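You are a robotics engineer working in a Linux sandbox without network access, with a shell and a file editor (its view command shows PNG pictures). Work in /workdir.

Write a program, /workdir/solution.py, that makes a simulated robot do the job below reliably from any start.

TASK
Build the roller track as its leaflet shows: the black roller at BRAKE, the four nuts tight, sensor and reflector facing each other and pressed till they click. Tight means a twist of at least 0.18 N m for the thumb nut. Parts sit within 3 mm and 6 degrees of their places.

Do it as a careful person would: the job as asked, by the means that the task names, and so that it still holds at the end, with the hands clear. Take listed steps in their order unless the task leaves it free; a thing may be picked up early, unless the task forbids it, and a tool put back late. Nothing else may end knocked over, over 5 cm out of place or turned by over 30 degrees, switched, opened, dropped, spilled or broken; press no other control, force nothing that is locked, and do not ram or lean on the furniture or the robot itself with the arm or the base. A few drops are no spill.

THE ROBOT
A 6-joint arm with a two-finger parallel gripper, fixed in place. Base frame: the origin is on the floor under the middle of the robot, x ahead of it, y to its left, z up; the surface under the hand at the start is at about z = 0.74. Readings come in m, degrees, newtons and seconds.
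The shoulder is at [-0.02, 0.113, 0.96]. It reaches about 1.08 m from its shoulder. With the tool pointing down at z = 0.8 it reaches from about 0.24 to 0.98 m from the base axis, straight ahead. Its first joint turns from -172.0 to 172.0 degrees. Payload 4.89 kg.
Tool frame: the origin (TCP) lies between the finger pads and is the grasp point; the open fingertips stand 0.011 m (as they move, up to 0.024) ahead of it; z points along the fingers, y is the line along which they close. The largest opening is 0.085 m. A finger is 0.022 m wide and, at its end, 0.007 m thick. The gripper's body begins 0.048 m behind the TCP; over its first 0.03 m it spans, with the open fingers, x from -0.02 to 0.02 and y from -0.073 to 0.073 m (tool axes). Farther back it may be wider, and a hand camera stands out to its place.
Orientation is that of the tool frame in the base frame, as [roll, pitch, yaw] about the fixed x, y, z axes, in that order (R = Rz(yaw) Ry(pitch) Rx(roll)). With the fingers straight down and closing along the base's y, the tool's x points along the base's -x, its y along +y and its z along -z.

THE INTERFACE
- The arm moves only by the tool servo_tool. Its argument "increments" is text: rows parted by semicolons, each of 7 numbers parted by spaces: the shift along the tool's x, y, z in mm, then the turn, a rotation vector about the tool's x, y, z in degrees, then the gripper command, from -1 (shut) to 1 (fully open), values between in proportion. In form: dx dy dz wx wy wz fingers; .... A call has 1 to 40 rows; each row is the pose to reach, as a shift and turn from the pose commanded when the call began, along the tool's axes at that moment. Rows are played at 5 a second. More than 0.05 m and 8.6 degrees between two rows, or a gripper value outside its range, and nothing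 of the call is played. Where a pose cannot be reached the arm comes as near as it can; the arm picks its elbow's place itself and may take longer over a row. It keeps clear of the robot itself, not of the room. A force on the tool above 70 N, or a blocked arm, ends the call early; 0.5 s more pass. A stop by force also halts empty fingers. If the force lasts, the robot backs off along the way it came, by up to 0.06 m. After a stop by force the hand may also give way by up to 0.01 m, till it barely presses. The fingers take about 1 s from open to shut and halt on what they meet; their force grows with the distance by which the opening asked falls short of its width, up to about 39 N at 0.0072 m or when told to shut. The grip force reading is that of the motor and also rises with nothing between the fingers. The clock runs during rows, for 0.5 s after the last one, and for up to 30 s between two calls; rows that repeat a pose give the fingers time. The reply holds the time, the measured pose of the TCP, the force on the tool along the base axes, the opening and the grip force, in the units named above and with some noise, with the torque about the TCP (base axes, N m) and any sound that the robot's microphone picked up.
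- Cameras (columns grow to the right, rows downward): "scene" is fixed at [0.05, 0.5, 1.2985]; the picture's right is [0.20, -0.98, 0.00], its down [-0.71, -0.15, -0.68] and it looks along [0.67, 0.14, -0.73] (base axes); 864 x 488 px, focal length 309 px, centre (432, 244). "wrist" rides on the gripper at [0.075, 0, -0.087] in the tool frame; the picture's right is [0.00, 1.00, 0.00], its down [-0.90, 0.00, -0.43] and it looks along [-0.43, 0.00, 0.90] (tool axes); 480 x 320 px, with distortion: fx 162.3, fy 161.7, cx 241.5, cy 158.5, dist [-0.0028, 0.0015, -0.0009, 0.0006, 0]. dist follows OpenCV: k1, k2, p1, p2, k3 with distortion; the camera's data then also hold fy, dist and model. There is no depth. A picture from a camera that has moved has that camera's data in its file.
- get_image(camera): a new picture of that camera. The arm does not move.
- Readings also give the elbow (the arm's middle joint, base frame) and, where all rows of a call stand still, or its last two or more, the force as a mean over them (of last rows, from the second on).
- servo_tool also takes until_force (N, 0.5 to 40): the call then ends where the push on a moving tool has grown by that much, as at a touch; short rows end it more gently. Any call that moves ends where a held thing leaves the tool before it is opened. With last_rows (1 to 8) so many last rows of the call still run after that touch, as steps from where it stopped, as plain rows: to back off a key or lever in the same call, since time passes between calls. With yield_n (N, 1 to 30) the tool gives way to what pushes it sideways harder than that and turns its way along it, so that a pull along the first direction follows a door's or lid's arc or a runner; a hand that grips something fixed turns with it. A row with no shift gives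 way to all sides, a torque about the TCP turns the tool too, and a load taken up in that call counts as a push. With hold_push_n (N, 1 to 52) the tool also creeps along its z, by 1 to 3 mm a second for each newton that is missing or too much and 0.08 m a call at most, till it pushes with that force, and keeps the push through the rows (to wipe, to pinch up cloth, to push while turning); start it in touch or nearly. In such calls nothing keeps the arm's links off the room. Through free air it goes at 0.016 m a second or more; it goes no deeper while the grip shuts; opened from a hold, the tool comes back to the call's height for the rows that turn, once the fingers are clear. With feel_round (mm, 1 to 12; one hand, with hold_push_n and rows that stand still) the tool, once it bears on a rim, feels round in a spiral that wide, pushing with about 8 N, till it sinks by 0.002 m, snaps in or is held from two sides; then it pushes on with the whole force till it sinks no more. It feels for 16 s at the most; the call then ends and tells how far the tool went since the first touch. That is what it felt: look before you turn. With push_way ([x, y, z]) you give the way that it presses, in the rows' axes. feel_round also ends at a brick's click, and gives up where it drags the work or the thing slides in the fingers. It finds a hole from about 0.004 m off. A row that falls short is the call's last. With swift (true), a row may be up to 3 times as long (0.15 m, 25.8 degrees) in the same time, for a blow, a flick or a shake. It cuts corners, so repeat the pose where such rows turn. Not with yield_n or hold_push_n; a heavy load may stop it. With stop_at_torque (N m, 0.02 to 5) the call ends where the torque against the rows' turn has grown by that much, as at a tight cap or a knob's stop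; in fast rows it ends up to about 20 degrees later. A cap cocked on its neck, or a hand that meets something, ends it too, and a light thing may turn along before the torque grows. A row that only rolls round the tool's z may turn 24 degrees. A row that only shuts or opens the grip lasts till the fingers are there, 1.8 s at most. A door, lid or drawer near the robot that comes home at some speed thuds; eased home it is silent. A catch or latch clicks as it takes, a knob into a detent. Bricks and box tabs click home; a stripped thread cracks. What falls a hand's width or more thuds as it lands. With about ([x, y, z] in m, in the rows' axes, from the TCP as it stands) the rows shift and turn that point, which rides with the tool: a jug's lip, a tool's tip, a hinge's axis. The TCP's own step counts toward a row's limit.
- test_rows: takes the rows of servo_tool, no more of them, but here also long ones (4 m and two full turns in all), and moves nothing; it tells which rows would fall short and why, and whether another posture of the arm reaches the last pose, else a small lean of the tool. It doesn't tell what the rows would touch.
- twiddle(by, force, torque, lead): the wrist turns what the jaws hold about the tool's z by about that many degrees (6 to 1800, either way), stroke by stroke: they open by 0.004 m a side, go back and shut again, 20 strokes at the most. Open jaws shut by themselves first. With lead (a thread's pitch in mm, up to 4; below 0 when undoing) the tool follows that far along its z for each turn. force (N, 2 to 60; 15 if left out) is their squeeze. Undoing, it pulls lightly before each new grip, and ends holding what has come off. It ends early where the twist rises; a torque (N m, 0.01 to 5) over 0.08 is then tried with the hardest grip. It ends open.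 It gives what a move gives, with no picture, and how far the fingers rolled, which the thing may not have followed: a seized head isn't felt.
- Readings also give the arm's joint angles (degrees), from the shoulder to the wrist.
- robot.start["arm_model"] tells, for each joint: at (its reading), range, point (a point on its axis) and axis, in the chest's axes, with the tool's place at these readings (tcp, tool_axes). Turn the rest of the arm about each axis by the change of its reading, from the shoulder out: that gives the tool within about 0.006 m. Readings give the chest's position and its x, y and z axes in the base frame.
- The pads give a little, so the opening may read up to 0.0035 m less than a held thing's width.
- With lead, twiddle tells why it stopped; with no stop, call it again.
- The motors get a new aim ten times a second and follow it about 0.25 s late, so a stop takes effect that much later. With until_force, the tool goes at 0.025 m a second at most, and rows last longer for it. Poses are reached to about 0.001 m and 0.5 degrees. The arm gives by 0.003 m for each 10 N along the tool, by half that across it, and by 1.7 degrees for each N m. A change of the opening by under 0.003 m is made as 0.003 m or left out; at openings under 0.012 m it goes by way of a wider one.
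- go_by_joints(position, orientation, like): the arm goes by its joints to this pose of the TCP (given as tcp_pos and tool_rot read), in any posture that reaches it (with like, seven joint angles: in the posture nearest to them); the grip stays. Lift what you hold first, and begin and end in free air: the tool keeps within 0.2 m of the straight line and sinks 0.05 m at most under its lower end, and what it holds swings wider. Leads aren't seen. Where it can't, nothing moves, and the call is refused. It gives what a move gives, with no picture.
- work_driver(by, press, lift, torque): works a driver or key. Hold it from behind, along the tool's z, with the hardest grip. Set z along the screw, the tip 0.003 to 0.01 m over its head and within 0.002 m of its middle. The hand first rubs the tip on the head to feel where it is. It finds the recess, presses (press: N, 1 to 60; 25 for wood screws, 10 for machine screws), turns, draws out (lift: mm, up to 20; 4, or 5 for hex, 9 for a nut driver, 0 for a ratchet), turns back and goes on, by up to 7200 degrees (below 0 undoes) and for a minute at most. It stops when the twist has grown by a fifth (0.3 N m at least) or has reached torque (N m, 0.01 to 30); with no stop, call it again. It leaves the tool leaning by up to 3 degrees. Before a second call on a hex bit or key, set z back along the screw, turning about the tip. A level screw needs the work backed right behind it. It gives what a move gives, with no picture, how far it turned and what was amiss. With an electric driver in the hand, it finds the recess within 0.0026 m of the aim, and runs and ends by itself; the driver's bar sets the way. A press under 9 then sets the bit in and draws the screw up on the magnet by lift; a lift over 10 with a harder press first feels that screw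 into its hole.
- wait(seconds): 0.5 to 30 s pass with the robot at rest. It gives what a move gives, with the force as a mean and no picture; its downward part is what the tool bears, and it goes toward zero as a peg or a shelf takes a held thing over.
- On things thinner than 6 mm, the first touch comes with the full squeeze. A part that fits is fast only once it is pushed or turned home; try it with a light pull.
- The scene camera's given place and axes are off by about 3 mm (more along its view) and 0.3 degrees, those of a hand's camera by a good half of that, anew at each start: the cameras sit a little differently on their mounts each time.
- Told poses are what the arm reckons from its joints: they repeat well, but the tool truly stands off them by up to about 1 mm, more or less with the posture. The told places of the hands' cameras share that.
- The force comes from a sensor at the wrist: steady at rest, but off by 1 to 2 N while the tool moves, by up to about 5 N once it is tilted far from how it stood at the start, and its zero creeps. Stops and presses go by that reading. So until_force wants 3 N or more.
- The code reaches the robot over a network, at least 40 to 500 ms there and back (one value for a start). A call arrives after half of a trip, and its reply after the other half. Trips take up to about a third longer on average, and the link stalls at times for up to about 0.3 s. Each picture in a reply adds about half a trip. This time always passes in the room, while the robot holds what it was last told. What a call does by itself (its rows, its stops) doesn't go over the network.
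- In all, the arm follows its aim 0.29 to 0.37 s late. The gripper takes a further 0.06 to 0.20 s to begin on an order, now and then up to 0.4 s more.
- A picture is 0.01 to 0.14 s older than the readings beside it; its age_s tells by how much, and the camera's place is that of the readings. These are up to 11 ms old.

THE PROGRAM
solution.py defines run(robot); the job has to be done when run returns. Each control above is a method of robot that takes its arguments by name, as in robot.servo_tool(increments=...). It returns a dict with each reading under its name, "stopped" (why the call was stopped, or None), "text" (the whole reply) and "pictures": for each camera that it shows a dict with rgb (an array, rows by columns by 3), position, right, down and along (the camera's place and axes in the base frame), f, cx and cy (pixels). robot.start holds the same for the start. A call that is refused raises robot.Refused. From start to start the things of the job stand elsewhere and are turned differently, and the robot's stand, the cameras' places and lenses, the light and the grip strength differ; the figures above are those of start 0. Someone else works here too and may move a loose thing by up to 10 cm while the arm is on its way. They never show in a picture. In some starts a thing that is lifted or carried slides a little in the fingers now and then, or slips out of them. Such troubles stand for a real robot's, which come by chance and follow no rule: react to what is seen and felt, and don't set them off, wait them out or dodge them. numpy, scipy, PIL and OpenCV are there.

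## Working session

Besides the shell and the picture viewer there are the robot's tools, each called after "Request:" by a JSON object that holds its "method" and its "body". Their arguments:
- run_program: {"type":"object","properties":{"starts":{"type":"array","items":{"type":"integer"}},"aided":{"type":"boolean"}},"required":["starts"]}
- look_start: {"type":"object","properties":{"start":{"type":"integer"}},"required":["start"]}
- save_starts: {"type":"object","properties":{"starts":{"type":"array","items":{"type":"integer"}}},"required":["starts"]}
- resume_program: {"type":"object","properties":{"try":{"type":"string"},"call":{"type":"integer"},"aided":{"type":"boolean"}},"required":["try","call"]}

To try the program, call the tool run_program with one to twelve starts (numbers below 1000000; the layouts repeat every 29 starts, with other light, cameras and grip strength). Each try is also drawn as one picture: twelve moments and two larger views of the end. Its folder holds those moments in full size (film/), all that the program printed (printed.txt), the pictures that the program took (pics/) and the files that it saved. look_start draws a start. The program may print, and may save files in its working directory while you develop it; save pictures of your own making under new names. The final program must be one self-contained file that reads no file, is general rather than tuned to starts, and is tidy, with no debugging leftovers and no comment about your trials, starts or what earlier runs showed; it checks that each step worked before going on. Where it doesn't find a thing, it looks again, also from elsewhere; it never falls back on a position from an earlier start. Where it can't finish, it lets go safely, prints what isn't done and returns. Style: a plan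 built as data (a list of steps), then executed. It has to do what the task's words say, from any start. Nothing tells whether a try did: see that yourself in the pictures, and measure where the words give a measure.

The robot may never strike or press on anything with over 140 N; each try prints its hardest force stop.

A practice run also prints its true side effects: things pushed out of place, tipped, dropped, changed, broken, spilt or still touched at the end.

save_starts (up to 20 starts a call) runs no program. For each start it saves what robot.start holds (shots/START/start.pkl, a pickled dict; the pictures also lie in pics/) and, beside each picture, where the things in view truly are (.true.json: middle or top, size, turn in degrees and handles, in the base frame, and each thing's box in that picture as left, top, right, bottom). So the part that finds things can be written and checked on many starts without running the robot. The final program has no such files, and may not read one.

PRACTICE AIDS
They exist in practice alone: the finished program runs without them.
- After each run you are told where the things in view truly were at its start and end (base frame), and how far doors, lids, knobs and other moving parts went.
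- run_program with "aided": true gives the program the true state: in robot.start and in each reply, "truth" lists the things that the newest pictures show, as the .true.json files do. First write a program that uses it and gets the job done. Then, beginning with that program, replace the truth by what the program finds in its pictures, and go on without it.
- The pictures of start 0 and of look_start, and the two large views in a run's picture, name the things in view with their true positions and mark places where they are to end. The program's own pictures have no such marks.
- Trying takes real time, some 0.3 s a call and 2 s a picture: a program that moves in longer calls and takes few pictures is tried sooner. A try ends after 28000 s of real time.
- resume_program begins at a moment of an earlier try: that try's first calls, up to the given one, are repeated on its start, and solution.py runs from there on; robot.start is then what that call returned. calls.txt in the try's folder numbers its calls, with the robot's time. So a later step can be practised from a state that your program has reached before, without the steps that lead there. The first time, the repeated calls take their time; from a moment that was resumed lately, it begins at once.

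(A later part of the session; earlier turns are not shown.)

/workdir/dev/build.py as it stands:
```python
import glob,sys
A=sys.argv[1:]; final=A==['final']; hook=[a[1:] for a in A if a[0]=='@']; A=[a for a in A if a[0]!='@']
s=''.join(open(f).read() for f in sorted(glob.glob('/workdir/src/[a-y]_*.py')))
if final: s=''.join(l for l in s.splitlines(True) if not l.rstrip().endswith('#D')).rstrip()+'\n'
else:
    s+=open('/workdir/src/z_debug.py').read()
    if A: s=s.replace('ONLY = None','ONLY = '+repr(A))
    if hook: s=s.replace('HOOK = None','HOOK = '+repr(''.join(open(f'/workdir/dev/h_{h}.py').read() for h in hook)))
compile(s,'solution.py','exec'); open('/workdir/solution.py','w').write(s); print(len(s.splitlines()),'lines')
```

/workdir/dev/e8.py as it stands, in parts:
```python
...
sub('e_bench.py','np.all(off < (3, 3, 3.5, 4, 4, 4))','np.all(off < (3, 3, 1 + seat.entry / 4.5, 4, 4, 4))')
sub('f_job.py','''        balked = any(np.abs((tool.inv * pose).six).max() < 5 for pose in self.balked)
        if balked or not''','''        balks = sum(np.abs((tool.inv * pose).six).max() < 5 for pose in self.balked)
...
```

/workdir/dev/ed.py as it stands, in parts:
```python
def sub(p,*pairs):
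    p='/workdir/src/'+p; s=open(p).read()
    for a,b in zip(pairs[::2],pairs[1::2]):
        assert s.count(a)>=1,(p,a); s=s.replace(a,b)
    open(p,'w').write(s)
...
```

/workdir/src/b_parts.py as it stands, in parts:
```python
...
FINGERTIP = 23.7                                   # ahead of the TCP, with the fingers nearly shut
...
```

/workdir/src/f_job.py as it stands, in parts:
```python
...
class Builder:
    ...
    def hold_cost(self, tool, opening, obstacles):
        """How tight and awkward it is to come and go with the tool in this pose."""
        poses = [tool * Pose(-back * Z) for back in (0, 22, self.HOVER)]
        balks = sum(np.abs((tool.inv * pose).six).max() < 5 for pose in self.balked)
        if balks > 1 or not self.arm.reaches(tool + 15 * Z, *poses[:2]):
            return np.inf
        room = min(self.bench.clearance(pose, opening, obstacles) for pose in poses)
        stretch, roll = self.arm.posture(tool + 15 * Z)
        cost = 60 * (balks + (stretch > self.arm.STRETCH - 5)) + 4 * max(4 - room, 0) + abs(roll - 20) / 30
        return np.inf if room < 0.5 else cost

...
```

```bash
cd /workdir; grep -n "DROP\|==\|missed\|badly" runs/043_start55/log.txt | cut -c1-220 | head -60; echo; tail -60 runs/043_start55/log.txt | cut -c1-200
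```

```text
1:== find the frame
9:== calibrate the camera
26:== find the parts
40:== bring the frame within reach
42:== drop
75:DROP 2 37 []
76:== lay in the black roller at BRAKE
155:== drop
188:DROP 2 90 []
189:== lay in the blue roller 1
240:== drop
273:DROP 1 130 []
274:== lay in the blue roller 2
316:== drop
349:DROP 3 165 []
350:== lay in the blue roller 3
401:== drop
434:DROP 2 205 []
435:== lay in the blue roller 4
486:== drop
530:DROP 2 251 [(array([-383.,   -5.,   27.]), 104)]
531:== lay in the blue roller 5
584:== drop
617:DROP 3 292 []
618:== lay in the blue roller 6
668:!! TROUBLE the fingers missed the blue roller
708:!! TROUBLE the fingers missed the blue roller
748:!! TROUBLE the fingers missed the blue roller
788:!! TROUBLE the fingers missed the blue roller
828:!! TROUBLE the fingers missed the blue roller
868:!! TROUBLE the fingers missed the blue roller

 route 8.0s blue roller [-417.    7.   21.] [(15, -4, 2.5), (8, -20, 2.5)]
 take
   #389 t877 servo  17 p [-392.23 12.48 103.65] F [ 0.2 -0.4  1.5] w 42.0 
        err [-0.05 -0.75 -0.38 0.10 -0.22 -0.17]
   #390 picture
  observe 0.1s 10 new: gone:
   #391 t879 servo  4 p [-400.70 10.04 78.35] F [ 0.5 -0.2  1.7] w 42.0 
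        err [0.22 1.07 1.30 -0.20 0.12 0.09]
   #392 t882 servo {'until_force': 6} 9 p [-406.35 8.89 48.45] F [ 0.3 -0.4  1.7] w 42.0 
        err [-0.07 -1.11 -1.32 -0.20 0.22 0.11]
   #393 t884 servo {'until_force': 6} 8 p [-411.37 7.80 35.85] F [ 0.8 -0.1  2.2] w 42.3 
        err [-0.33 0.58 0.17 0.30 -0.26 -0.02]
   #394 t886 servo  1 p [-410.94 7.66 36.65] F [ 0.4 -0.6  4.4] w 36.0 
   #395 t887 servo  1 p [-411.30 7.59 35.75] F [ 0.3 -0.6  1.7] w 47.9 
!! TROUBLE the fingers missed the blue roller
 recover
   #396 t888 servo  1 p [-411.30 7.59 35.75] F [ 0.3 -0.3  1.6] w 47.9 
   #397 t890 servo  1 p [-411.44 7.59 35.95] F [ 0.1 -0.5  2.2] w 54.1 
   #398 t892 servo  9 p [-393.50 11.77 102.95] F [ 0.1 -0.4  0.9] w 54.1 
        err [0.11 -0.68 0.52 0.00 0.00 0.00]
   #399 t894 servo  7 p [-367.98 -49.57 210.95] F [ 0.3  0.3 -0.6] w 85.2 
        err [-0.54 0.59 0.06 0.10 0.10 -0.20]
   #400 picture
  observe 0.6s 10 new: blue roller[-415    7   21]0.85(0.87, 0.84, 1.0) gone:
   #401 t899 servo  14 p [-0.21 -66.78 256.05] F [ 0.4 -0.3 -0.3] w 85.2 
        err [-0.18 -0.53 -0.04 0.00 -0.20 0.07]
   #402 picture
  frame 0.87 [651.36 526.38 -45.26]
 mount blue roller
 locate
   #403 t903 servo  16 p [-413.28 -18.82 141.55] F [1.1 0.  0. ] w 85.2 
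        err [1.41 0.32 0.19 0.10 0.30 -0.33]
   #404 picture
  observe 0.2s 10 new: gone:
   #405 t906 servo  13 p [-393.38 -8.12 142.25] F [ 0.6 -0.3  0. ] w 85.2 
        err [0.22 0.27 -0.51 -0.10 -0.00 0.27]
   #406 picture
   #407 t911 servo  20 p [-432.57 -5.75 141.85] F [ 0.8 -0.1 -0.3] w 85.2 
        err [-0.52 0.68 -0.11 -0.20 -0.10 -0.13]
   #408 picture
 route 7.6s blue roller [-415.    7.   21.] [(8, 1, 4.5), (11, -21, 4.5)]
 take
   #409 t927 servo  15 p [-409.30 -6.28 106.75] F [ 0.5 -0.5  0.1] w 41.7 
        err [0.64 0.17 0.65 -0.09 0.17 0.07]
   #410 picture
  observe 0.4s 10 new: gone:
   #411 t929 servo  4 p [-410.52 -2.12 83.35] F [ 1.1 -0.6 -0.1] w 41.7 
        err [-0.71 0.08 -0.50 -0.10 0.17 -0.01]
   #412 t932 servo {'until_force': 6} 10 p [-411.32 1.63 50.15] F [ 0.7 -0.7 -0.2] w 41.7 
        err [0.34 -0.15 -0.09 0.00 -0.33 -0.01]
   #413 t934 servo {'until_force': 6} 8 p [-411.68 3.68 38.65] F [ 0.6 -0.3 -0.2] w 41.7 
        err [-0.04 -0.34 -0.41 -0.10 0.17 -0.01]
   #414 t936 servo  1 p [-411.68 3.68 38.75] F [ 0.7  0.1 -0.1] w 40.8 
   #415 t937 servo  1 p [-411.82 3.68 37.85] F [ 0.5 -0.6  0.2] w 53.2 
!! TROUBLE the fingers missed the blue roller
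   #416 t938 servo  1 p [-411.82 3.68 37.85] F [ 0.6 -0.6  0. ] w 53.2 
   #417 t939 servo  1 p [-411.82 3.68 37.85] F [ 0.7 -0.6 -0.2] w 59.2 
   #418 t942 servo  9 p [-409.23 -6.64 107.15] F [ 0.9 -0.3 -1. ] w 59.2 
        err [0.64 0.35 -0.11 0.00 0.00 0.00]
END 942.0 418 168.01520425
```

```bash
cd /workdir; cat src/z_debug.py; cat dev/ov.py; sed -n 1,215p src/b_parts.py
```

```text
# ---- debug ----
import time, pickle, traceback, functools
np.set_printoptions(precision=2, suppress=True, linewidth=200)
LOG = open("log.txt", "a", buffering=1)
DBG = dict(calls=0, view=None, depth=0)
def log(*a): print(*a, file=LOG)
def fmt(v): return "[" + " ".join(f"{x:.2f}" for x in np.ravel(v)) + "]"
class Spy:
    def __init__(s, r): s.r = r; s.start = r.start; s.Refused = r.Refused
    def __getattr__(s, n):
        def call(**k):
            DBG["calls"] += 1
            d = getattr(s.r, n)(**k)
            if n != "get_image":
                b = DBG["b"].bench; F = b.frame or Pose()
                extra = [l for l in d["text"].split("\n") if l.split(":")[0] not in ("clock", "tcp_pos", "tool_rot", "force", "ft_torque", "grip_width", "grasp_force", "joint angles", "elbow", "chest position", "chest axes", "mean force") and not l.startswith("joints allow")]
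                log(f"   #{DBG['calls']} t{d['clock']:.0f} {n[:5]}", {a: v for a, v in k.items() if a != "increments"} or "", k.get("increments", "").count(";") + 1, "p", fmt(F.inv(1000 * np.array(d["tcp_pos"]))), "F", np.round(F.R.T @ d["force"], 1), "w", round(1000 * d["grip_width"], 1), "|".join(extra).replace("the force on the tool changed by as much as was asked; the commanded pose now lies on the row's line, as far along as the tool got","touch"))
                DBG["t"] = d["clock"]
            else: DBG["truth"] = d.get("truth"); DBG["pic"] = d["pictures"]["wrist"]
            return d
        return call
def flush_view():
    v = DBG["view"]
    if v is None: return
    DBG["view"] = None; b = DBG["b"].bench
    th = ([Thing(TRACK, b.frame)] + b.on_frame() if b.frame else []) + b.loose + b.in_hand(v)
    pickle.dump(dict(pic=v.pic, truth=v.truth, mount=b.mount.six, table=b.table, tool=v.tool.six, width=v.width, held=b.held is not None, things=[(t.kind.name, t.pose.six) for t in th]), open(f"v{v.n:03d}.pkl", "wb"))
def wrapm(cls, name, after=None, before=None):
    f = getattr(cls, name)
    @functools.wraps(f)
    def g(self, *a, **k):
        if before: before(self, *a, **k)
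        t = time.process_time(); r = f(self, *a, **k); DBG["dt"] = time.process_time() - t
        if after: after(self, r, *a, **k)
        return r
    setattr(cls, name, g)
def _pic(b, v): v.n = DBG["calls"]; v.width = b.arm.width; v.pic = DBG['pic']; v.truth = DBG['truth']; DBG["view"] = v; log(f"   #{v.n} picture")
wrapm(Bench, "picture", _pic, lambda b: flush_view())
wrapm(Arm, "play", None, lambda *a, **k: flush_view())
wrapm(Arm, "through", lambda s, r, *g, **k: log("        err", fmt((g[-1].inv * s.pose).six)))
wrapm(Bench, "measure_frame", lambda b, r, v: log("  frame", round(b.agreement, 2), fmt(b.frame.six[[0, 1, 5]])))
wrapm(Bench, "measure_held", lambda b, r, v: log("  held", round(b.fitted, 2), round(b.share, 2), fmt(np.r_[b.held.pose.p - DBG["h"].p, Pose(R=b.held.pose.R @ DBG["h"].R.T).six[3:]])), lambda b, v: DBG.update(h=b.grasp.tool.inv))
def _obs(b, v):
    desc = lambda t: f"{t.kind.name}{np.round(b.front.inv(t.pose.p)).astype(int)}{t.score:.2f}{tuple(float(x) for x in getattr(t, 'dbg', ()))}"
    log(f"  observe {DBG['dt']:.1f}s", len(b.loose), "new:", *[desc(t) for t in b.loose if t not in DBG["l"]], "gone:", *[desc(t) for t in DBG["l"] if t not in b.loose])
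wrapm(Bench, "observe", _obs, lambda b: DBG.update(l=list(b.loose)))
wrapm(Builder, "calibrate", lambda s, r: log(" mount", fmt(s.bench.mount.six), "table", round(s.bench.table, 2), fmt(s.bench.frame.six)))
wrapm(Builder, "route", lambda s, r, thing, *a: log(f" route {DBG['dt']:.1f}s", thing.kind.name, np.round(s.bench.front.inv(thing.pose.p)), r and [(round(angle((p * g.tool).R[:, 2], -Z)), round(s.arm.posture(p * g.tool)[1]), g.cost) for p, g in r]))
for _n in ("mount", "take", "insert", "put_down", "study", "survey", "draw_frame_near", "stations", "look_anew", "slide_clear", "locate", "roll_over", "check", "recover", "tighten", "press", "find_frame"):
    wrapm(Builder, _n, None, lambda s, *a, _n=_n, **k: log(" " + _n, *[x.kind.name for x in a if isinstance(x, Seat)]))
wrapm(Builder, "__init__", lambda s, r, robot: DBG.update(b=s))
_att = attitudes
def attitudes(*a):
    r = _att(*a); log("  attitudes", [(round(t.score), np.round(t.pose.R[2]).astype(int).tolist()) for t in r[:4]]); return r
_ti = Trouble.__init__
def _tinit(s, *a): _ti(s, *a); log("!! TROUBLE", *a)
Trouble.__init__ = _tinit
HOOK = None
if HOOK: exec(HOOK)
ONLY = None
if ONLY:
    _plan = plan
    def plan(): return [s for s in _plan() if len(s) < 3 or any(o in s[0] for o in ONLY)]
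_run = run
def run(robot):
    try: _run(Spy(robot))
    except Exception: log(traceback.format_exc()); print(traceback.format_exc()[-600:])
    flush_view(); log("END", DBG.get("t"), DBG["calls"], time.process_time())
from lib import *
# ov.py scale cols run:n[c|r][@x0,y0,x1,y1] ...
sc=float(sys.argv[1]); ims=[]; run=None; crop=None
for a in sys.argv[3:]:
    if '@' in a: a,c=a.split('@'); crop=[int(int(x)*sc) for x in c.split(',')] if c else None
    if ':' in a: run,a=a.split(':')
    v=rv(run,int(a.rstrip('cr')))
    im=overlay(v,sc,[] if a[-1] in 'rc' else None,classes(v) if a[-1]=='c' else None)
    if crop: im=im[crop[1]:crop[3],crop[0]:crop[2]].copy()
    cv2.putText(im,f'{run}:{a}',(3,14),0,.5,(255,0,255),1); ims.append(im)
sheet(ims,int(sys.argv[2]))
# ---------------------------------------------------------------------------------------------
# The parts. The frame's origin is on the table under its middle; its x points to the end stop
# and its y to the red bracket. A part's origin is its middle, with the axes it has when mounted.
# ---------------------------------------------------------------------------------------------

SLOTS = [-146 + 46 * k for k in range(7)]          # the first is the one marked BRAKE
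STUDS = list(product((-123, 107), (-60, 60)))
STUD_TOP, RAIL_TOP, PLATE_TOP = 88, 76, 60
PEG_X, PEG_Y, PEG_TOP = 61, 86, 74
PIN_X, PIN_TOP = 168, 64
CRADLE_HEIGHT = 6                                  # how far it holds a roller off the table
ALONG_X, ALONG_Y = Pose(R=np.c_[Y, Z, X]), Pose(R=turn(X, -90))
ON_TABLE = (30, 30, 0, 0, 0, 20)                   # how far a pose may be off, axis by axis
RELEASE = 6                                        # how much wider the fingers open at a seat
FINGERTIP = 23.7                                   # ahead of the TCP, with the fingers nearly shut


def fingertip(opening):
    """How far ahead of the TCP the fingertips stand; they swing back as they open."""
    return np.sqrt(57.5 ** 2 - (opening / 2 - 5.7) ** 2) - 33.6


def frame_shape():
    shape = Shape()
    outline = [(-180, 4), (180, 4), (180, PLATE_TOP)]
    for x in SLOTS[::-1]:
        outline += [(x + 7.4, PLATE_TOP), (x + 4.5, 57), (x + 4.5, 43),
                    (x - 4.5, 43), (x - 4.5, 57), (x - 7.4, PLATE_TOP)]
    outline.append((-180, PLATE_TOP))
    for side in (-1, 1):
        plate = sorted((53 * side, 67 * side))
        shape.prism(outline, *plate, at=Pose(R=turn(X, 90)), solid=False)
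        shape.box((-180, 180), plate, (4, 43), edges=False)
        for tooth in zip([-180] + [x + 4.5 for x in SLOTS], [x - 4.5 for x in SLOTS] + [180]):
            shape.box(tooth, plate, (42, PLATE_TOP - 1), edges=False)
        shape.rod(3.8, 44, PIN_TOP - 1, Pose((PIN_X, 25 * side, 0)), rims=(1,))
        shape.box((PEG_X - 13.2, PEG_X + 13.2), (67 * side, 100 * side), (48.3, PLATE_TOP))
        shape.box((PEG_X - 4, PEG_X + 4), (PEG_Y * side - 4, PEG_Y * side + 4), (PLATE_TOP, PEG_TOP), edges=False)
        shape.line((PEG_X - 12, 93 * side, PLATE_TOP), (PEG_X + 12, 93 * side, PLATE_TOP), Z, Z)
    for x, y in STUDS:
        shape.rod(2.8, PLATE_TOP, STUD_TOP - 1.5, Pose((x, y, 0)), rims=(1,))
    for x, top in ((-165.2, 23), (0, 23.8), (PIN_X, 43.8)):
        shape.box((x - 10.9, x + 10.9), (-53, 53), (4, top))
    return shape


def cradle_shape():
    """One slot, round the middle of its roller: a floor and two rows of posts."""
    shape = Shape().box((-32, 32), (-42, 42), (-21, -17))
    return shape.box((-23, 23), (28, 42), (-17, 0)).box((-23, 23), (-42, -28), (-17, 0))


def drilled_bar(half, radius, holes):
    shape = Shape().box(*[(-h, h) for h in half])
    for hole, facing in product(holes, (-1, 1)):
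        shape.ring(radius, facing * half[2], facing, Pose((*hole, 0)))
    return shape


@dataclass
class Grasp:
    tool: Pose          # in the part's axes
    width: float
    cost: float = 0.0


def grasp(contact, approach, closing, past, width, cost=0.0):
    """The pads meet the part round the contact point; the fingertips reach so far past it."""
    approach = unit(approach)
    axes = np.c_[np.cross(closing, approach), closing, approach]
    return Grasp(Pose(np.asarray(contact, float) - (fingertip(width) - past) * approach, axes), width, cost)


def turning_grasps(half, closing, width, middle=(0, 0, 0)):
    """Grasps of a block over each face and slanting over each edge round the closing axis."""
    a, b = [axis for axis in (X, Y, Z) if not axis @ closing]
    found = []
    for sign_a, sign_b, slant, side in product((-1, 1), (-1, 1), (0, 35, 45, 55, 90), (-1, 1)):
        c, s = np.cos(np.radians(slant)), np.sin(np.radians(slant))
        inset = min(a @ half, b @ half, 11)
        contact = middle + sign_a * a * (a @ half - inset) * (slant < 90) + sign_b * b * (b @ half - inset) * (slant > 0)
        rooms = [(2 * (axis @ half) - inset - 2.5 - 11 * across) / ahead
                 for axis, ahead, across in ((a, c, s), (b, s, c)) if ahead > 0.1]
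        found.append(grasp(contact, -sign_a * c * a - sign_b * s * b, side * closing, min(*rooms, 7), width))
    return found


@dataclass(eq=False)
class Kind:
    name: str
    colour: str
    shape: Shape
    rests: list = None              # the ways it can lie on the table, as poses over the table
    symmetries: list = None
    grasps: list = None             # those with which it can be mounted
    turning: list = field(default_factory=list)     # those with which it can be turned over
    faces: list = ()                # for each: points a mm apart, its normal, and the points' tints
    patches: list = ()              # the corners of its places of another colour
    margin: float = 5.0             # between finger and part before the fingers shut
    clarity: float = 0.78           # the share of its edges that shows in a good picture
    play: tuple = (3, 1, 1, 0.1, 4, 0.5)            # how far it may be off in the fingers


def resting(shape, *rotations):
    return [Pose(-Z * (np.vstack(shape.corners) @ R.T)[:, 2].min(), R) for R in rotations]


def spins(axis, angles):
    return [Pose(R=turn(axis, a)) for a in angles]


def roller_kind(name, colour):
    shape = Shape().rod(15, -48.7, 48.7, ALONG_Y, rims=())
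    for end in (-1, 1):
        shape.ring(15, 48.9 * end, -end, ALONG_Y).ring(14.2, 49.7 * end, end, ALONG_Y).ring(12, 50 * end, end, ALONG_Y)
        shape.rod(3.9, *sorted((51 * end, 66 * end)), ALONG_Y, rims=(end,))
    grasps = [grasp((0, shift, 0), turn(X, lean) @ -Z, X, past, 30, cost=(10 - past) + abs(shift) / 2)
              for lean in (10, 0, -8, -15, -21, -27, -33, -39, -45)
              for past, shift in ((10, 0), (7.5, 0), (5.5, 0), (7, -6), (6, 9))]
    grasps += [grasp((0, shift, 0), turn(X, lean) @ -Z, X, 7.5, 30, cost=30) for lean in (0, -15, -27) for shift in (-20, 20)]
    symmetries = [a * b for a in spins(Z, (0, 180)) for b in spins(Y, (0, -8, 8, -15, 15, -30, 30, -42, 42))]
    ends = Shape().rod(12, -51, -49, ALONG_Y).rod(12, 49, 51, ALONG_Y).corners
    return Kind(name, colour, shape, [Pose((15 + CRADLE_HEIGHT) * Z)], symmetries, grasps, patches=ends, margin=6)


def rail_kind():
    shape = drilled_bar((150, 8, 8), 3.65, [(-115, 0), (115, 0)])
    grasps = [grasp((x, 0, 0), -Z, -Y, 5, 16, cost) for x, cost in ((26, 0), (40, 6), (55, 14))]
    return Kind("guide rail", "white", shape, resting(shape, np.eye(3)), spins(Z, (0, 180)), grasps, clarity=0.95)


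def nut_kind():
    shape = Shape().rod(12.9, -2, 7.2).rod(7, -7.4, -1, rims=(-1,)).ring(3, 7.2, 1).ring(3, -7.4, -1)
    grasps = [grasp((0, 0, 2.5), turn(Y, lean) @ -Z, Y, 6.5 - abs(lean) / 8, 26) for lean in (0, 10, -10, 20, -20)]
    for side, slant in product((-1, 1), (35, 45, 55, 125)):
        # The fingertips' corners keep just off the table, whether the nut lies flat or stands on its rim.
        approach = turn(Y, side * slant) @ -Z
        tip = np.sign(approach) * ((10.5, 0, 4.9) - 11 * np.abs(approach[::-1]))
        grasps.append(grasp(tip, approach, Y, 0, 26))
    rests = resting(shape, *[turn(Y, a) for a in (0, 180, 90, -90)])
    return Kind("thumb nut", "dark", shape, rests, spins(Z, range(0, 360, 15)), grasps[:1], grasps[1:],
                clarity=0.5, play=(2, 0.5, 0.6, 0, 0, 0))


def stop_kind():
    half = np.array([9, 40, 18])
    shape = drilled_bar(half, 4.4, [(0, -25), (0, 25)])
    grasps = [grasp((0, 0, 6), turn(X, lean) @ -Z, X, 8, 18) for lean in (0, -10, -20, 10, 20)]
    symmetries = [a * b for a in spins(Z, (0, 180)) for b in spins(Y, (0, 180))]
    return Kind("end stop", "orange", shape, resting(shape, np.eye(3), turn(Y, 90)), symmetries, grasps,
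                turning_grasps(half, Y, 80))


def optic_kind(name, colour, window):
    """Sensor and reflector: a block with a socket below, an arrow on top and a window toward y."""
    half = np.array([11, 9, 22])
    shape = Shape().box(*[(-h, h) for h in half])
    if window == "lens":
        shape.rod(8, 8, 13, Pose((0, 0, 11)) * ALONG_Y, edges=False)
    else:
        shape.box((-9, 9), (8, 11.5), (0, 20), edges=False)
    depth = np.vstack(shape.corners)[:, 1].max()
    faces = []
    for axis, side in product((X, Y, Z), (-1, 1)):
        x, y, z = np.array(list(product(*[[side * h] if a else np.arange(2 - h, h - 1) for a, h in zip(axis, half)]))).T
        pane = (y == 9) & (np.hypot(x, z - 11) < 8 if window == "lens" else z >= 0)
        arrow, socket = (z == 22) & (y > -6) & (abs(x) < (6 - y) * 0.55), (z == -22) & (abs(x) < 5) & (abs(y) < 5)
        points = np.c_[x, np.where(pane, depth, y), z]
        blur = np.exp(-np.sum((points[:, None] - points) ** 2, 2) / 4.5)
        faces.append((points, side * axis, blur @ np.select([pane, arrow, socket], [0.2, 0, 0.45], 1) / blur.sum(1)))
    rests = resting(shape, np.eye(3), *[turn(X, 90) @ turn(Z, a) for a in (0, 90, 180, 270)], turn(X, 180))
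    grasps = [grasp((0, 0, 11), -Z, side * X, 11, 22) for side in (-1, 1)]
    turning = (turning_grasps(half, X, 22) + turning_grasps(half, Y, 9 + depth, (0, (depth - 9) / 2, 0)))
    return Kind(name, colour, shape, rests, [Pose()], grasps, turning, faces, shape.corners[1:],
                margin=7, clarity=0.72, play=(3, 1, 1, 0.1, 1, 0.5))


SEAM = np.array([(*side * half * axis + along * np.cross(Z, axis) - 6 * Z, *side * axis)
                 for axis, half in ((X, 11), (Y, 9)) for side in (-1, 1) for along in range(-7, 8)])
FRAME = frame_shape()
BLUE_ROLLER, BLACK_ROLLER = roller_kind("blue roller", "blue"), roller_kind("black roller", "dark")
RAIL, NUT, END_STOP = rail_kind(), nut_kind(), stop_kind()
SENSOR, REFLECTOR = optic_kind("sensor", "yellow", "lens"), optic_kind("reflector", "red", "mirror")
TRACK = Kind("frame", None, FRAME)
CRADLE = Kind("cradle", None, cradle_shape())
LEAFLET = Kind("leaflet", None, Shape().prism([(135, 0), (260, 0), (260, 300), (215, 300)], -215, 215, ALONG_X))
ROLLERS = [BLUE_ROLLER, BLACK_ROLLER]
KINDS = [*ROLLERS, RAIL, NUT, END_STOP, SENSOR, REFLECTOR]


@dataclass(eq=False)
class Thing:
    kind: Kind
    pose: Pose
    score: float = 0.0
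    seen_from: float = np.inf       # the camera's distance; more, if only a part of it showed
    sure: bool = False              # whether it is known how it lies


@cache
def hand_shape(opening):
    """Fingers, their linkages, palm, wrist and camera, in the tool's axes."""
    h = opening / 2
    tip, crank = fingertip(opening), 0.58 - np.arcsin((h - 5.7) / 57.5)
    elbow = np.array([30.6, -83.5]) + 37.7 * np.array([np.cos(crank), np.sin(crank)])
    finger = [(h, tip), (h, tip - 44), (h + 13, tip - 44), (h + 11, tip - 6), (h + 7, tip)]
    linkage = [(h + 2, tip - 42), (8, -78), (30, -90), elbow, (h + 31, tip - 49), (h + 12, tip - 39)]
    shape = Shape()
    for half in spins(Z, (0, 180)):
        for outline, depth in ((finger, 11), (linkage, 15)):
            shape.prism(cv2.convexHull(np.float32(outline))[:, 0], -depth, depth, half * ALONG_X)
    shape.box((-32, 32), (-38, 38), (-80, -62)).box((-40, 40), (-45, 45), (-150, -75))
    return shape.box((-55, 55), (-55, 55), (-290, -150)).box((55, 100), (-22, 22), (-120, -74))
```

```bash
cd /workdir; sed -n 584,672p runs/043_start55/log.txt | grep -v "err \[" | cut -c1-200; cd dev; rm -f c.png; python3 ov.py 1.6 2 043_start55:400 404 406r 410r; ls ../runs/043_start55/v4* | head -20
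```

```text
== drop
 route 7.7s blue roller [-489.   16.   21.] [(15, -4, 2.5), (8, -19, 2.5)]
 take
   #276 t589 servo  21 p [-464.56 22.36 102.75] F [-0.3 -0.8  1.9] w 42.3 
   #277 picture
  observe 0.2s 10 new: gone:
   #278 t591 servo  4 p [-469.43 20.29 80.45] F [-0.1 -0.6  1.7] w 42.3 
   #279 t594 servo {'until_force': 6} 10 p [-477.33 17.28 47.65] F [-0.1 -0.8  1.9] w 42.3 
   #280 t596 servo {'until_force': 6} 8 p [-480.65 16.20 35.55] F [-0.3 -0.8  2.5] w 42.3 
   #281 t598 servo  1 p [-480.51 16.20 35.75] F [ 0.  -1.   2.6] w 29.6 
   #282 t600 servo  8 p [-473.45 19.06 85.15] F [ 0.1 -0.8  0.2] w 29.6 
   #283 picture
  held 0.95 0.95 [-1.08 -0.46 1.12 0.00 -0.91 0.07]
   #284 t603 servo  9 p [-269.39 5.54 163.85] F [ 0.4 -0.6  0.9] w 44.4 heard: thud
   #285 t604 servo  4 p [-269.53 5.54 163.65] F [ 0.  -0.6  1. ] w 44.4 
 recover
   #286 t605 servo  1 p [-269.53 5.54 163.65] F [ 0.4 -0.9  1. ] w 44.4 
   #287 t606 servo  1 p [-269.53 5.54 163.65] F [ 0.  -1.1  1.2] w 50.3 
   #288 t609 servo  9 p [-261.91 10.38 232.45] F [ 0.3 -0.6  0.4] w 50.3 
   #289 t612 servo  6 p [-244.28 -54.66 211.25] F [ 0.5 -0.4  0.4] w 85.2 
   #290 picture
  observe 0.7s 11 new: blue roller[-644 -161   21]0.58(0.87, 0.79, 0.51) blue roller[-418    7   21]0.66(0.86, 0.88, 0.57) gone:
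   #291 t615 servo  11 p [-0.70 -65.67 256.35] F [ 0.6 -1.  -0.1] w 85.2 
   #292 picture
  frame 0.85 [651.50 526.66 -45.23]
DROP 3 292 []
== lay in the blue roller 6
 mount blue roller
 locate
   #293 t619 servo  16 p [-415.89 -16.38 142.35] F [ 1.2 -0.6  0.3] w 85.2 
   #294 picture
  observe 0.2s 10 new: gone: blue roller[-644 -161   21]0.58(0.87, 0.79, 0.51)
   #295 t623 servo  13 p [-395.69 -9.51 141.35] F [ 0.5 -1.1  0.5] w 85.2 
   #296 picture
   #297 t628 servo  20 p [-435.16 -7.55 141.15] F [ 0.3 -0.1  0.5] w 85.2 
   #298 picture
 route 7.3s blue roller [-418.    6.   20.] None
 stations
   #299 t644 servo  19 p [0.73 -221.58 270.85] F [0.1 0.4 1.3] w 85.2 
   #300 picture
  observe 0.3s 10 new: gone:
 route 7.2s blue roller [-418.    6.   20.] None
 look_anew
   #301 t656 servo  17 p [-415.56 -9.95 122.15] F [ 0.1 -0.6  0.5] w 85.2 
   #302 picture
  observe 0.1s 10 new: blue roller[-418    6   21]0.84(0.91, 0.8, 1.0) gone:
 locate
   #303 t657 servo  2 p [-416.23 -19.00 141.55] F [ 0.4 -0.1 -0.1] w 85.2 
   #304 picture
  observe 0.2s 10 new: gone:
   #305 t661 servo  13 p [-396.05 -9.58 141.05] F [ 0.6 -1.3  0.2] w 85.2 
   #306 picture
   #307 t666 servo  20 p [-435.44 -7.98 142.35] F [ 0.9 -0.6 -0.4] w 85.2 
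   #308 picture
 route 6.3s blue roller [-418.    6.   21.] [(0, 1, 2.5), (8, -20, 2.5)]
 take
   #309 t680 servo  17 p [-415.20 5.61 105.85] F [ 0.9 -0.5  0.4] w 42.0 
   #310 picture
  observe 0.4s 10 new: gone:
   #311 t682 servo  4 p [-415.91 5.04 81.95] F [ 0.9 -0.5  0.6] w 42.0 
   #312 t685 servo {'until_force': 6} 10 p [-414.70 5.12 48.45] F [ 0.6 -0.6  0.2] w 42.0 
   #313 t688 servo {'until_force': 6} 8 p [-416.19 5.89 36.45] F [ 0.5 -0.8  0.3] w 42.0 
   #314 t689 servo  1 p [-416.12 5.82 36.65] F [ 0.2 -1.1  0.5] w 41.7 
   #315 t690 servo  1 p [-416.12 5.82 36.65] F [ 0.6 -0.7  0.2] w 53.6 
!! TROUBLE the fingers missed the blue roller
 recover
   #316 t691 servo  1 p [-416.19 5.89 36.65] F [ 0.3 -0.8  0.4] w 53.6 
   #317 t692 servo  1 p [-416.19 5.89 36.65] F [ 0.3 -0.4  0.4] w 59.7 
   #318 t695 servo  9 p [-416.41 6.24 106.45] F [ 0.5 -0.6 -0.5] w 59.7 
../runs/043_start55/v400.pkl
../runs/043_start55/v402.pkl
../runs/043_start55/v404.pkl
../runs/043_start55/v406.pkl
../runs/043_start55/v408.pkl
../runs/043_start55/v410.pkl
```

View /workdir/dev/c.png

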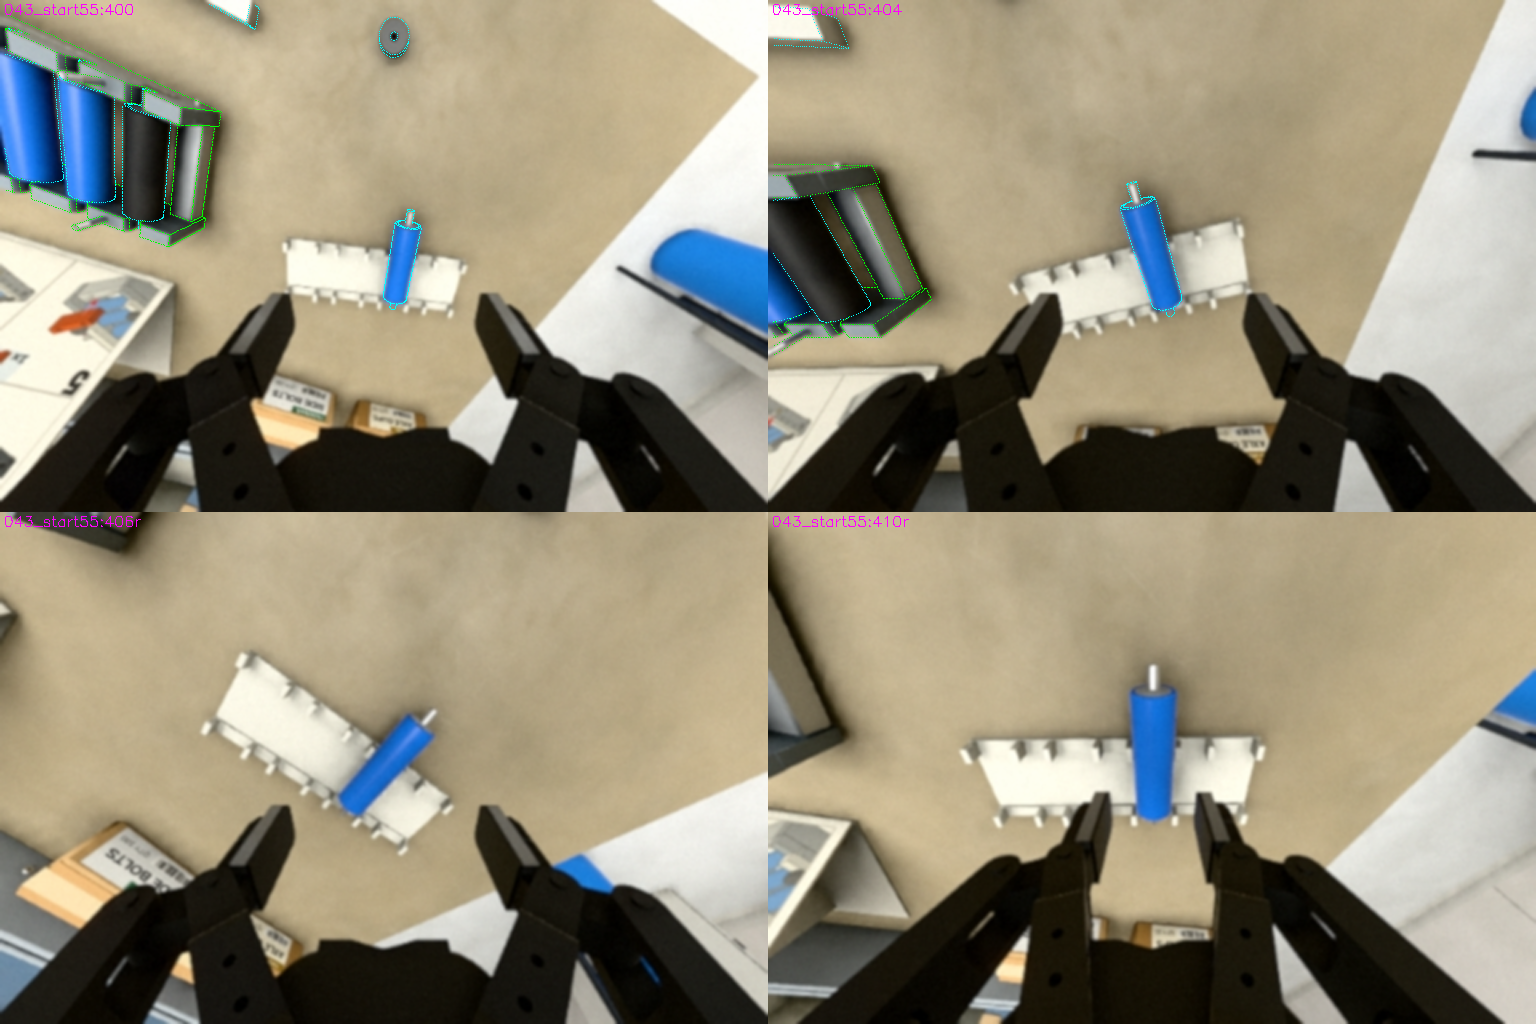

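```bash
cd /workdir; grep -n "DROP\|==\|TROUBLE" runs/043_start57/log.txt | cut -c1-220 | head -40; awk '/== lay in the blue roller 2/{f=1} f{print; n++} n>120{exit}' runs/043_start57/log.txt | grep -v "err \[" | cut -c1-180
```

```text
1:== find the frame
9:== calibrate the camera
26:== find the parts
40:== bring the frame within reach
42:== drop
75:DROP 2 37 []
76:== lay in the black roller at BRAKE
155:== drop
188:DROP 2 90 [(array([377.,  91.,  31.]), 90)]
189:== lay in the blue roller 1
231:== drop
264:DROP 3 125 [(array([202.,  65.,  15.]), 90), (array([377.,  91.,  31.]), 90)]
265:== lay in the blue roller 2
305:!! TROUBLE the blue roller sits badly in the fingers
387:!! TROUBLE the blue roller sits badly in the fingers
470:== drop
531:DROP 2 248 [(array([202.,  65.,  15.]), 90), (array([334., 225.,  15.]), 90)]
532:== lay in the blue roller 3
597:== drop
630:DROP 1 293 [(array([202.,  65.,  15.]), 90), (array([334., 225.,  15.]), 90)]
631:== lay in the blue roller 4
684:== drop
741:DROP 0 346 [(array([334., 225.,  15.]), 90)]
742:== lay in the blue roller 5
795:== drop
1137:!! TROUBLE the blue roller can't be got at
1557:!! TROUBLE the blue roller can't be got at
1873:!! TROUBLE the blue roller can't be got at
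2267:!! TROUBLE the blue roller can't be got at
2622:!! TROUBLE the blue roller can't be got at
2977:!! TROUBLE the blue roller can't be got at
== lay in the blue roller 2
 mount blue roller
 locate
   #126 t252 servo  15 p [367.44 33.50 141.68] F [-0.7  0.1  0.2] w 85.3 
   #127 picture
  observe 0.4s 14 new: gone:
   #128 t256 servo  17 p [375.86 28.35 141.88] F [0.1 0.2 0.3] w 85.3 
   #129 picture
   #130 t262 servo  24 p [345.14 41.11 140.98] F [ 0.   0.4 -0.4] w 85.3 
   #131 picture
 route 4.8s blue roller [378.  92.  36.] [(38, -23, 2.5), (33, -3, 2.5)]
 take
   #132 t276 servo  18 p [410.76 49.18 104.18] F [-1.   0.4  2.3] w 42.5 
   #133 picture
  observe 0.4s 14 new: gone:
   #134 t278 servo  4 p [402.49 62.89 83.58] F [-1.1  0.4  2.5] w 42.5 
   #135 t280 servo {'until_force': 6} 10 p [388.49 78.71 57.88] F [-1.3  0.4  2.4] w 42.5 
   #136 t283 servo {'until_force': 6} 8 p [384.17 83.41 47.88] F [-1.2  0.2  2. ] w 42.5 
   #137 t284 servo  1 p [384.25 83.35 47.88] F [-0.8 -0.2  2.4] w 29.5 
   #138 t286 servo  8 p [396.50 70.95 91.78] F [-1.3  0.9  1.5] w 29.5 
   #139 picture
  held 0.54 0.69 [-5.15 1.15 1.12 -0.02 1.35 -0.63]
 insert blue roller
   #140 t292 servo  21 p [-53.43 -12.27 90.98] F [-1.9  0.1  1.1] w 29.5 
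   #141 picture
  held 0.6 0.89 [6.19 1.06 0.54 -0.07 -7.77 -0.73]
  frame 0.77 [669.14 536.43 -51.56]
   #142 t294 servo  3 p [-52.76 -1.06 97.18] F [-1.1 -0.1  0.3] w 29.5 
   #143 picture
  held 0.48 0.91 [0.05 0.15 0.20 0.02 -10.29 0.26]
!! TROUBLE the blue roller sits badly in the fingers
 recover
   #144 t295 servo  1 p [-52.82 -1.14 96.98] F [-1.  -0.2  0.2] w 29.5 
   #145 t298 servo  8 p [-52.25 -0.58 146.68] F [-1.3  0.3  0.3] w 29.5 
   #146 t302 servo  18 p [383.56 84.26 83.28] F [-1.5 -0.1  2. ] w 29.5 
   #147 t308 servo {'until_force': 4} 25 p [383.57 82.98 48.28] F [-1.1  0.1  2.6] w 29.5 
   #148 t309 servo  1 p [383.63 83.06 48.28] F [-1.6  0.2  2.8] w 41.8 
   #149 t312 servo  9 p [412.06 51.80 103.68] F [-1.9  0.5  2. ] w 41.8 
   #150 t315 servo  14 p [386.50 -10.64 210.98] F [-0.3  0.1  0.3] w 85.3 
   #151 picture
  observe 0.4s 14 new: blue roller[203  63  21]0.57(0.87, 0.52, 0.81) blue roller[376  99  21]0.78(0.91, 0.89, 0.75) gone: blue roller[198  56  21]0.52(0.83, 0.71, 0.64)
   #152 t319 servo  15 p [1.46 -67.21 256.48] F [ 0.5  0.9 -0.3] w 85.3 
   #153 picture
  frame 0.83 [668.70 536.07 -51.62]
 mount blue roller
 check blue roller
   #154 t322 servo  7 p [-52.23 -15.65 148.98] F [-0.3  0.1  0.2] w 85.3 
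   #155 picture
  frame 0.8 [669.19 536.47 -51.55]
  shows 0.1 0.0 [-1.61 -0.87 2.52 0.94 0.01 0.22]
   #156 t326 servo  14 p [-40.31 -7.30 148.98] F [-0.3  0.5 -0.1] w 85.3 
   #157 picture
  frame 0.76 [669.17 536.43 -51.51]
  shows 0.22 0.0 [2.49 -2.16 0.11 0.38 0.00 0.20]
 locate
   #158 t330 servo  20 p [362.37 34.84 141.08] F [-0.5 -0.1  0. ] w 85.3 
   #159 picture
  observe 0.4s 14 new: gone:
   #160 t335 servo  17 p [373.46 28.06 141.58] F [0.2 0.5 0.1] w 85.3 
   #161 picture
   #162 t341 servo  24 p [341.41 42.06 141.88] F [-0.4  0.1  0.2] w 85.3 
   #163 picture
 route 5.7s blue roller [375.  92.  31.] [(48, -25, 4.5), (39, 2, 4.5)]
 take
   #164 t356 servo  19 p [423.38 45.36 89.78] F [-1.4  0.3  2.8] w 42.5 
   #165 picture
  observe 0.1s 14 new: gone:
   #166 t357 servo  4 p [409.02 57.67 72.28] F [-1.2  0.2  2.9] w 42.5 
   #167 t360 servo {'until_force': 6} 10 p [391.04 74.26 51.88] F [-1.4  0.3  3.1] w 42.5 
   #168 t363 servo {'until_force': 6} 8 p [384.26 80.68 43.18] F [-1.6 -0.   2.3] w 42.5 
   #169 t364 servo  1 p [384.40 80.69 43.18] F [-1.5  0.5  2.4] w 29.9 
   #170 t366 servo  8 p [401.22 65.53 82.98] F [-1.7  0.3  1.7] w 29.9 
   #171 picture
  held 0.75 0.92 [-0.73 1.10 0.58 -0.01 -0.66 -0.53]
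 insert blue roller
   #172 t372 servo  20 p [-45.76 -8.42 92.08] F [-1.5  0.3  1.8] w 29.9 
   #173 picture
  held 0.7 0.96 [-1.09 1.02 1.07 -0.01 -0.74 -0.64]
  frame 0.78 [669.62 536.17 -51.51]
   #174 t374 servo  3 p [-44.75 -9.15 86.88] F [-1.8 -0.3  2.1] w 29.9 
   #175 t375 servo  3 p [-44.83 -9.09 82.98] F [-2.1 -0.   1.8] w 29.9 
   #176 t376 servo  2 p [-45.08 -10.04 80.48] F [-1.8  0.4  1.6] w 29.9 
   #177 t378 servo {'until_force': 6} 17 p [-46.16 -9.31 72.38] F [-2.7  0.8  2.5] w 29.9 stopped in row 9: touch
   #178 t380 servo {'until_force': 6} 11 p [-45.94 -9.36 72.48] F [-2.7 -0.   2.6] w 29.9 stopped in row 4: touch
   #179 t382 servo  8 p [-46.02 -9.30 93.68] F [-1.1  0.7  1.1] w 29.9 
   #180 t383 servo  2 p [-44.41 -9.04 93.08] F [-1.7  0.6  1.7] w 29.9 
   #181 picture
```

```bash
cd /workdir/dev; cat > e.py <<'EOF'
from ed import *
sub('f_job.py', "        balks = sum(np.abs((tool.inv * pose).six).max() < 5 for pose in self.balked)\n",
"        tips = [(0, y, FINGERTIP) for y in (-20, 20)]\n        balks = sum(np.linalg.norm(tool(tips) - pose(tips), axis=1).max() < 8 for pose in self.balked)\n")
EOF
cat ed.py; python3 e.py; python3 build.py; cat ../src/a_geom.py
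```

```text
def sub(p,*pairs):
    p='/workdir/src/'+p; s=open(p).read()
    for a,b in zip(pairs[::2],pairs[1::2]):
        assert s.count(a)>=1,(p,a); s=s.replace(a,b)
    open(p,'w').write(s)
def repl(p,start,end,new):
    p='/workdir/src/'+p; s=open(p).read(); i=s.index(start); j=s.index(end,i+len(start)) if end else len(s)
    open(p,'w').write(s[:i]+new+s[j:])
1645 lines
"""Builds the roller track of the leaflet: rollers, rails, nuts, end stop, reflector and sensor.

Lengths are in mm and angles in degrees. Things are found by their colour in the hand camera's
pictures and measured by fitting the edges of their models to the edges seen.
"""
from dataclasses import dataclass, field
from functools import cache, cached_property
from heapq import heappop, heappush
from itertools import count, cycle, product

import cv2
import numpy as np
from scipy.optimize import minimize
from scipy.spatial import cKDTree
from scipy.spatial.transform import Rotation

X, Y, Z = np.eye(3)
TABLE_HEIGHT = 740.0


class Trouble(Exception):
    """Something didn't work; the step may be tried again."""


# ---------------------------------------------------------------------------------------------
# Geometry
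# ---------------------------------------------------------------------------------------------

def turn(axis, degrees):
    return cv2.Rodrigues(np.radians(degrees) * np.asarray(axis, float))[0]


def unit(v):
    v = np.asarray(v, float)
    return v / np.maximum(np.linalg.norm(v, axis=-1, keepdims=True), 1e-12)


def heading(v):
    return np.degrees(np.arctan2(v[1], v[0]))


def angle(a, b):
    return np.degrees(np.arccos(np.clip(unit(a) @ unit(b), -1, 1)))


def wrap(degrees):
    return (degrees + 180) % 360 - 180


def down(azimuth):
    """The tool pointing down, with its x (the camera's side) toward this azimuth."""
    return turn(Z, azimuth) @ np.diag([1.0, -1.0, -1.0])


class Pose:
    """A position p and a rotation R. Calling it carries points out of its own axes."""

    def __init__(self, p=(0, 0, 0), R=np.eye(3)):
        self.p, self.R = np.array(p, float), np.array(R, float)

    def __call__(self, points):
        return np.asarray(points, float) @ self.R.T + self.p

    def __mul__(self, other):
        return Pose(self(other.p), self.R @ other.R)

    def __add__(self, shift):
        return Pose(self.p + shift, self.R)

    @property
    def inv(self):
        return Pose(-self.R.T @ self.p, self.R.T)

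    @property
    def six(self):
        """Shift and rotation vector."""
        return np.r_[self.p, Rotation.from_matrix(self.R).as_rotvec(degrees=True)]

    @staticmethod
    def of(six):
        return Pose(six[:3], turn(six[3:], 1))

    def moved(self, six, about):
        """Shifted along the axes of another pose, and turned about them."""
        return about * Pose.of(six) * about.inv * self


class Shape:
    """Convex solids, which hide and obstruct, and points on the edges that a camera can see."""

    SPACING = 1.5

    def __init__(self):
        self.solids, self.corners, self.rods, self.lines = [], [], [], []

    def line(self, a, b, face1, face2):
        a, b = np.asarray(a, float), np.asarray(b, float)
        n = max(1, round(np.linalg.norm(b - a) / self.SPACING))
        points = a + np.outer((np.arange(n) + 0.5) / n, b - a)
        self.lines.append(np.hstack([points, np.tile(np.r_[unit(b - a), face1, face2], (n, 1))]))
        return self

    def prism(self, outline, low, high, at=Pose(), solid=True, edges=True):
        """A counter-clockwise outline drawn out along z."""
        flat = np.c_[np.asarray(outline, float), np.zeros(len(outline))]
        sides = unit(np.cross(np.roll(flat, -1, 0) - flat, Z)) @ at.R.T
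        bottom, top, up = at(flat + low * Z), at(flat + high * Z), at.R[:, 2]
        if solid:
            normals = np.vstack([sides, up, -up])
            self.solids.append((normals, np.sum(normals * np.vstack([bottom, top[0], bottom[0]]), 1)))
            self.corners.append(np.vstack([bottom, top]))
        for i in range(len(flat) if edges else 0):
            self.line(bottom[i - 1], bottom[i], sides[i - 1], -up)
            self.line(top[i - 1], top[i], sides[i - 1], up)
            self.line(bottom[i], top[i], sides[i - 1], sides[i])
        return self

    def box(self, xs, ys, zs, **how):
        (x0, x1), (y0, y1) = sorted(xs), sorted(ys)
        return self.prism([(x0, y0), (x1, y0), (x1, y1), (x0, y1)], *zs, **how)

    def ring(self, radius, z, facing, at=Pose(), rim=False):
        """The mouth of a hole in a face, or the rim of a rod."""
        a = np.linspace(0, 2 * np.pi, max(12, round(2 * np.pi * radius / self.SPACING)), endpoint=False)
        out = np.c_[np.cos(a), np.sin(a), 0 * a]
        face = np.tile(facing * Z, (len(a), 1))
        directions = [np.cross(Z, out), face, out if rim else face]
        self.lines.append(np.hstack([at(radius * out + z * Z)] + [v @ at.R.T for v in directions]))
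        return self

    def rod(self, radius, low, high, at=Pose(), rims=(-1, 1), edges=True):
        a = np.linspace(0, 2 * np.pi, 16, endpoint=False)
        self.prism(radius * np.c_[np.cos(a), np.sin(a)], low, high, at, edges=False)
        if edges:
            heights = np.arange(low + self.SPACING / 2, high, self.SPACING)
            self.rods.append((at(np.outer(heights, Z)), at.R[:, 2], radius))
            for facing in rims:
                self.ring(radius, high if facing > 0 else low, facing, at, rim=True)
        return self

    def edges(self, eye):
        """Points on the edges that face the eye, and the edges' directions there."""
        rows = np.vstack(self.lines)
        sight = eye - rows[:, :3]
        rows = rows[(np.sum(sight * rows[:, 6:9], 1) > 0) | (np.sum(sight * rows[:, 9:], 1) > 0)]
        points, along = [rows[:, :3]], [rows[:, 3:6]]
        for middles, axis, radius in self.rods:
            out = eye - middles[0]
            out = out - axis * (out @ axis)
            c = min(radius / max(np.linalg.norm(out), 1e-6), 0.99)
            for side in (-1, 1):
                across = side * np.sqrt(1 - c * c) * np.cross(axis, unit(out))
                points.append(middles + radius * (c * unit(out) + across))
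                along.append(np.tile(axis, (len(middles), 1)))
        return np.vstack(points), np.vstack(along)

    def hides(self, eye, points, margin=-0.15):
        hidden = np.zeros(len(points), bool)
        for normals, offsets in self.solids:
            rate = normals @ (points - eye).T
            t = (offsets + margin - normals @ eye)[:, None] / np.where(np.abs(rate) < 1e-9, 1e-9, rate)
            enters, leaves = np.where(rate < 0, t, 0).max(0), np.where(rate >= 0, t, 1).min(0)
            hidden |= np.maximum(enters, 0) < np.minimum(leaves, 1)
        return hidden

    @cached_property
    def skeleton(self):
        return np.vstack(self.corners + [np.vstack(self.lines)[::3, :3]])

    def distance(self, points):
        """How near the nearest of the points comes, up to 90 mm; below 0 inside."""
        points = points[np.all((points > self.skeleton.min(0) - 90) & (points < self.skeleton.max(0) + 90), 1)]
        return min((normals @ points.T - offsets[:, None]).max(0).min(initial=90) for normals, offsets in self.solids)

    def gap(self, pose, other, place):
        """How near this shape, in its pose, comes to another one in its place."""
        relative = pose.inv * place
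        return min(self.distance(relative(other.skeleton)), other.distance(relative.inv(self.skeleton)))
```

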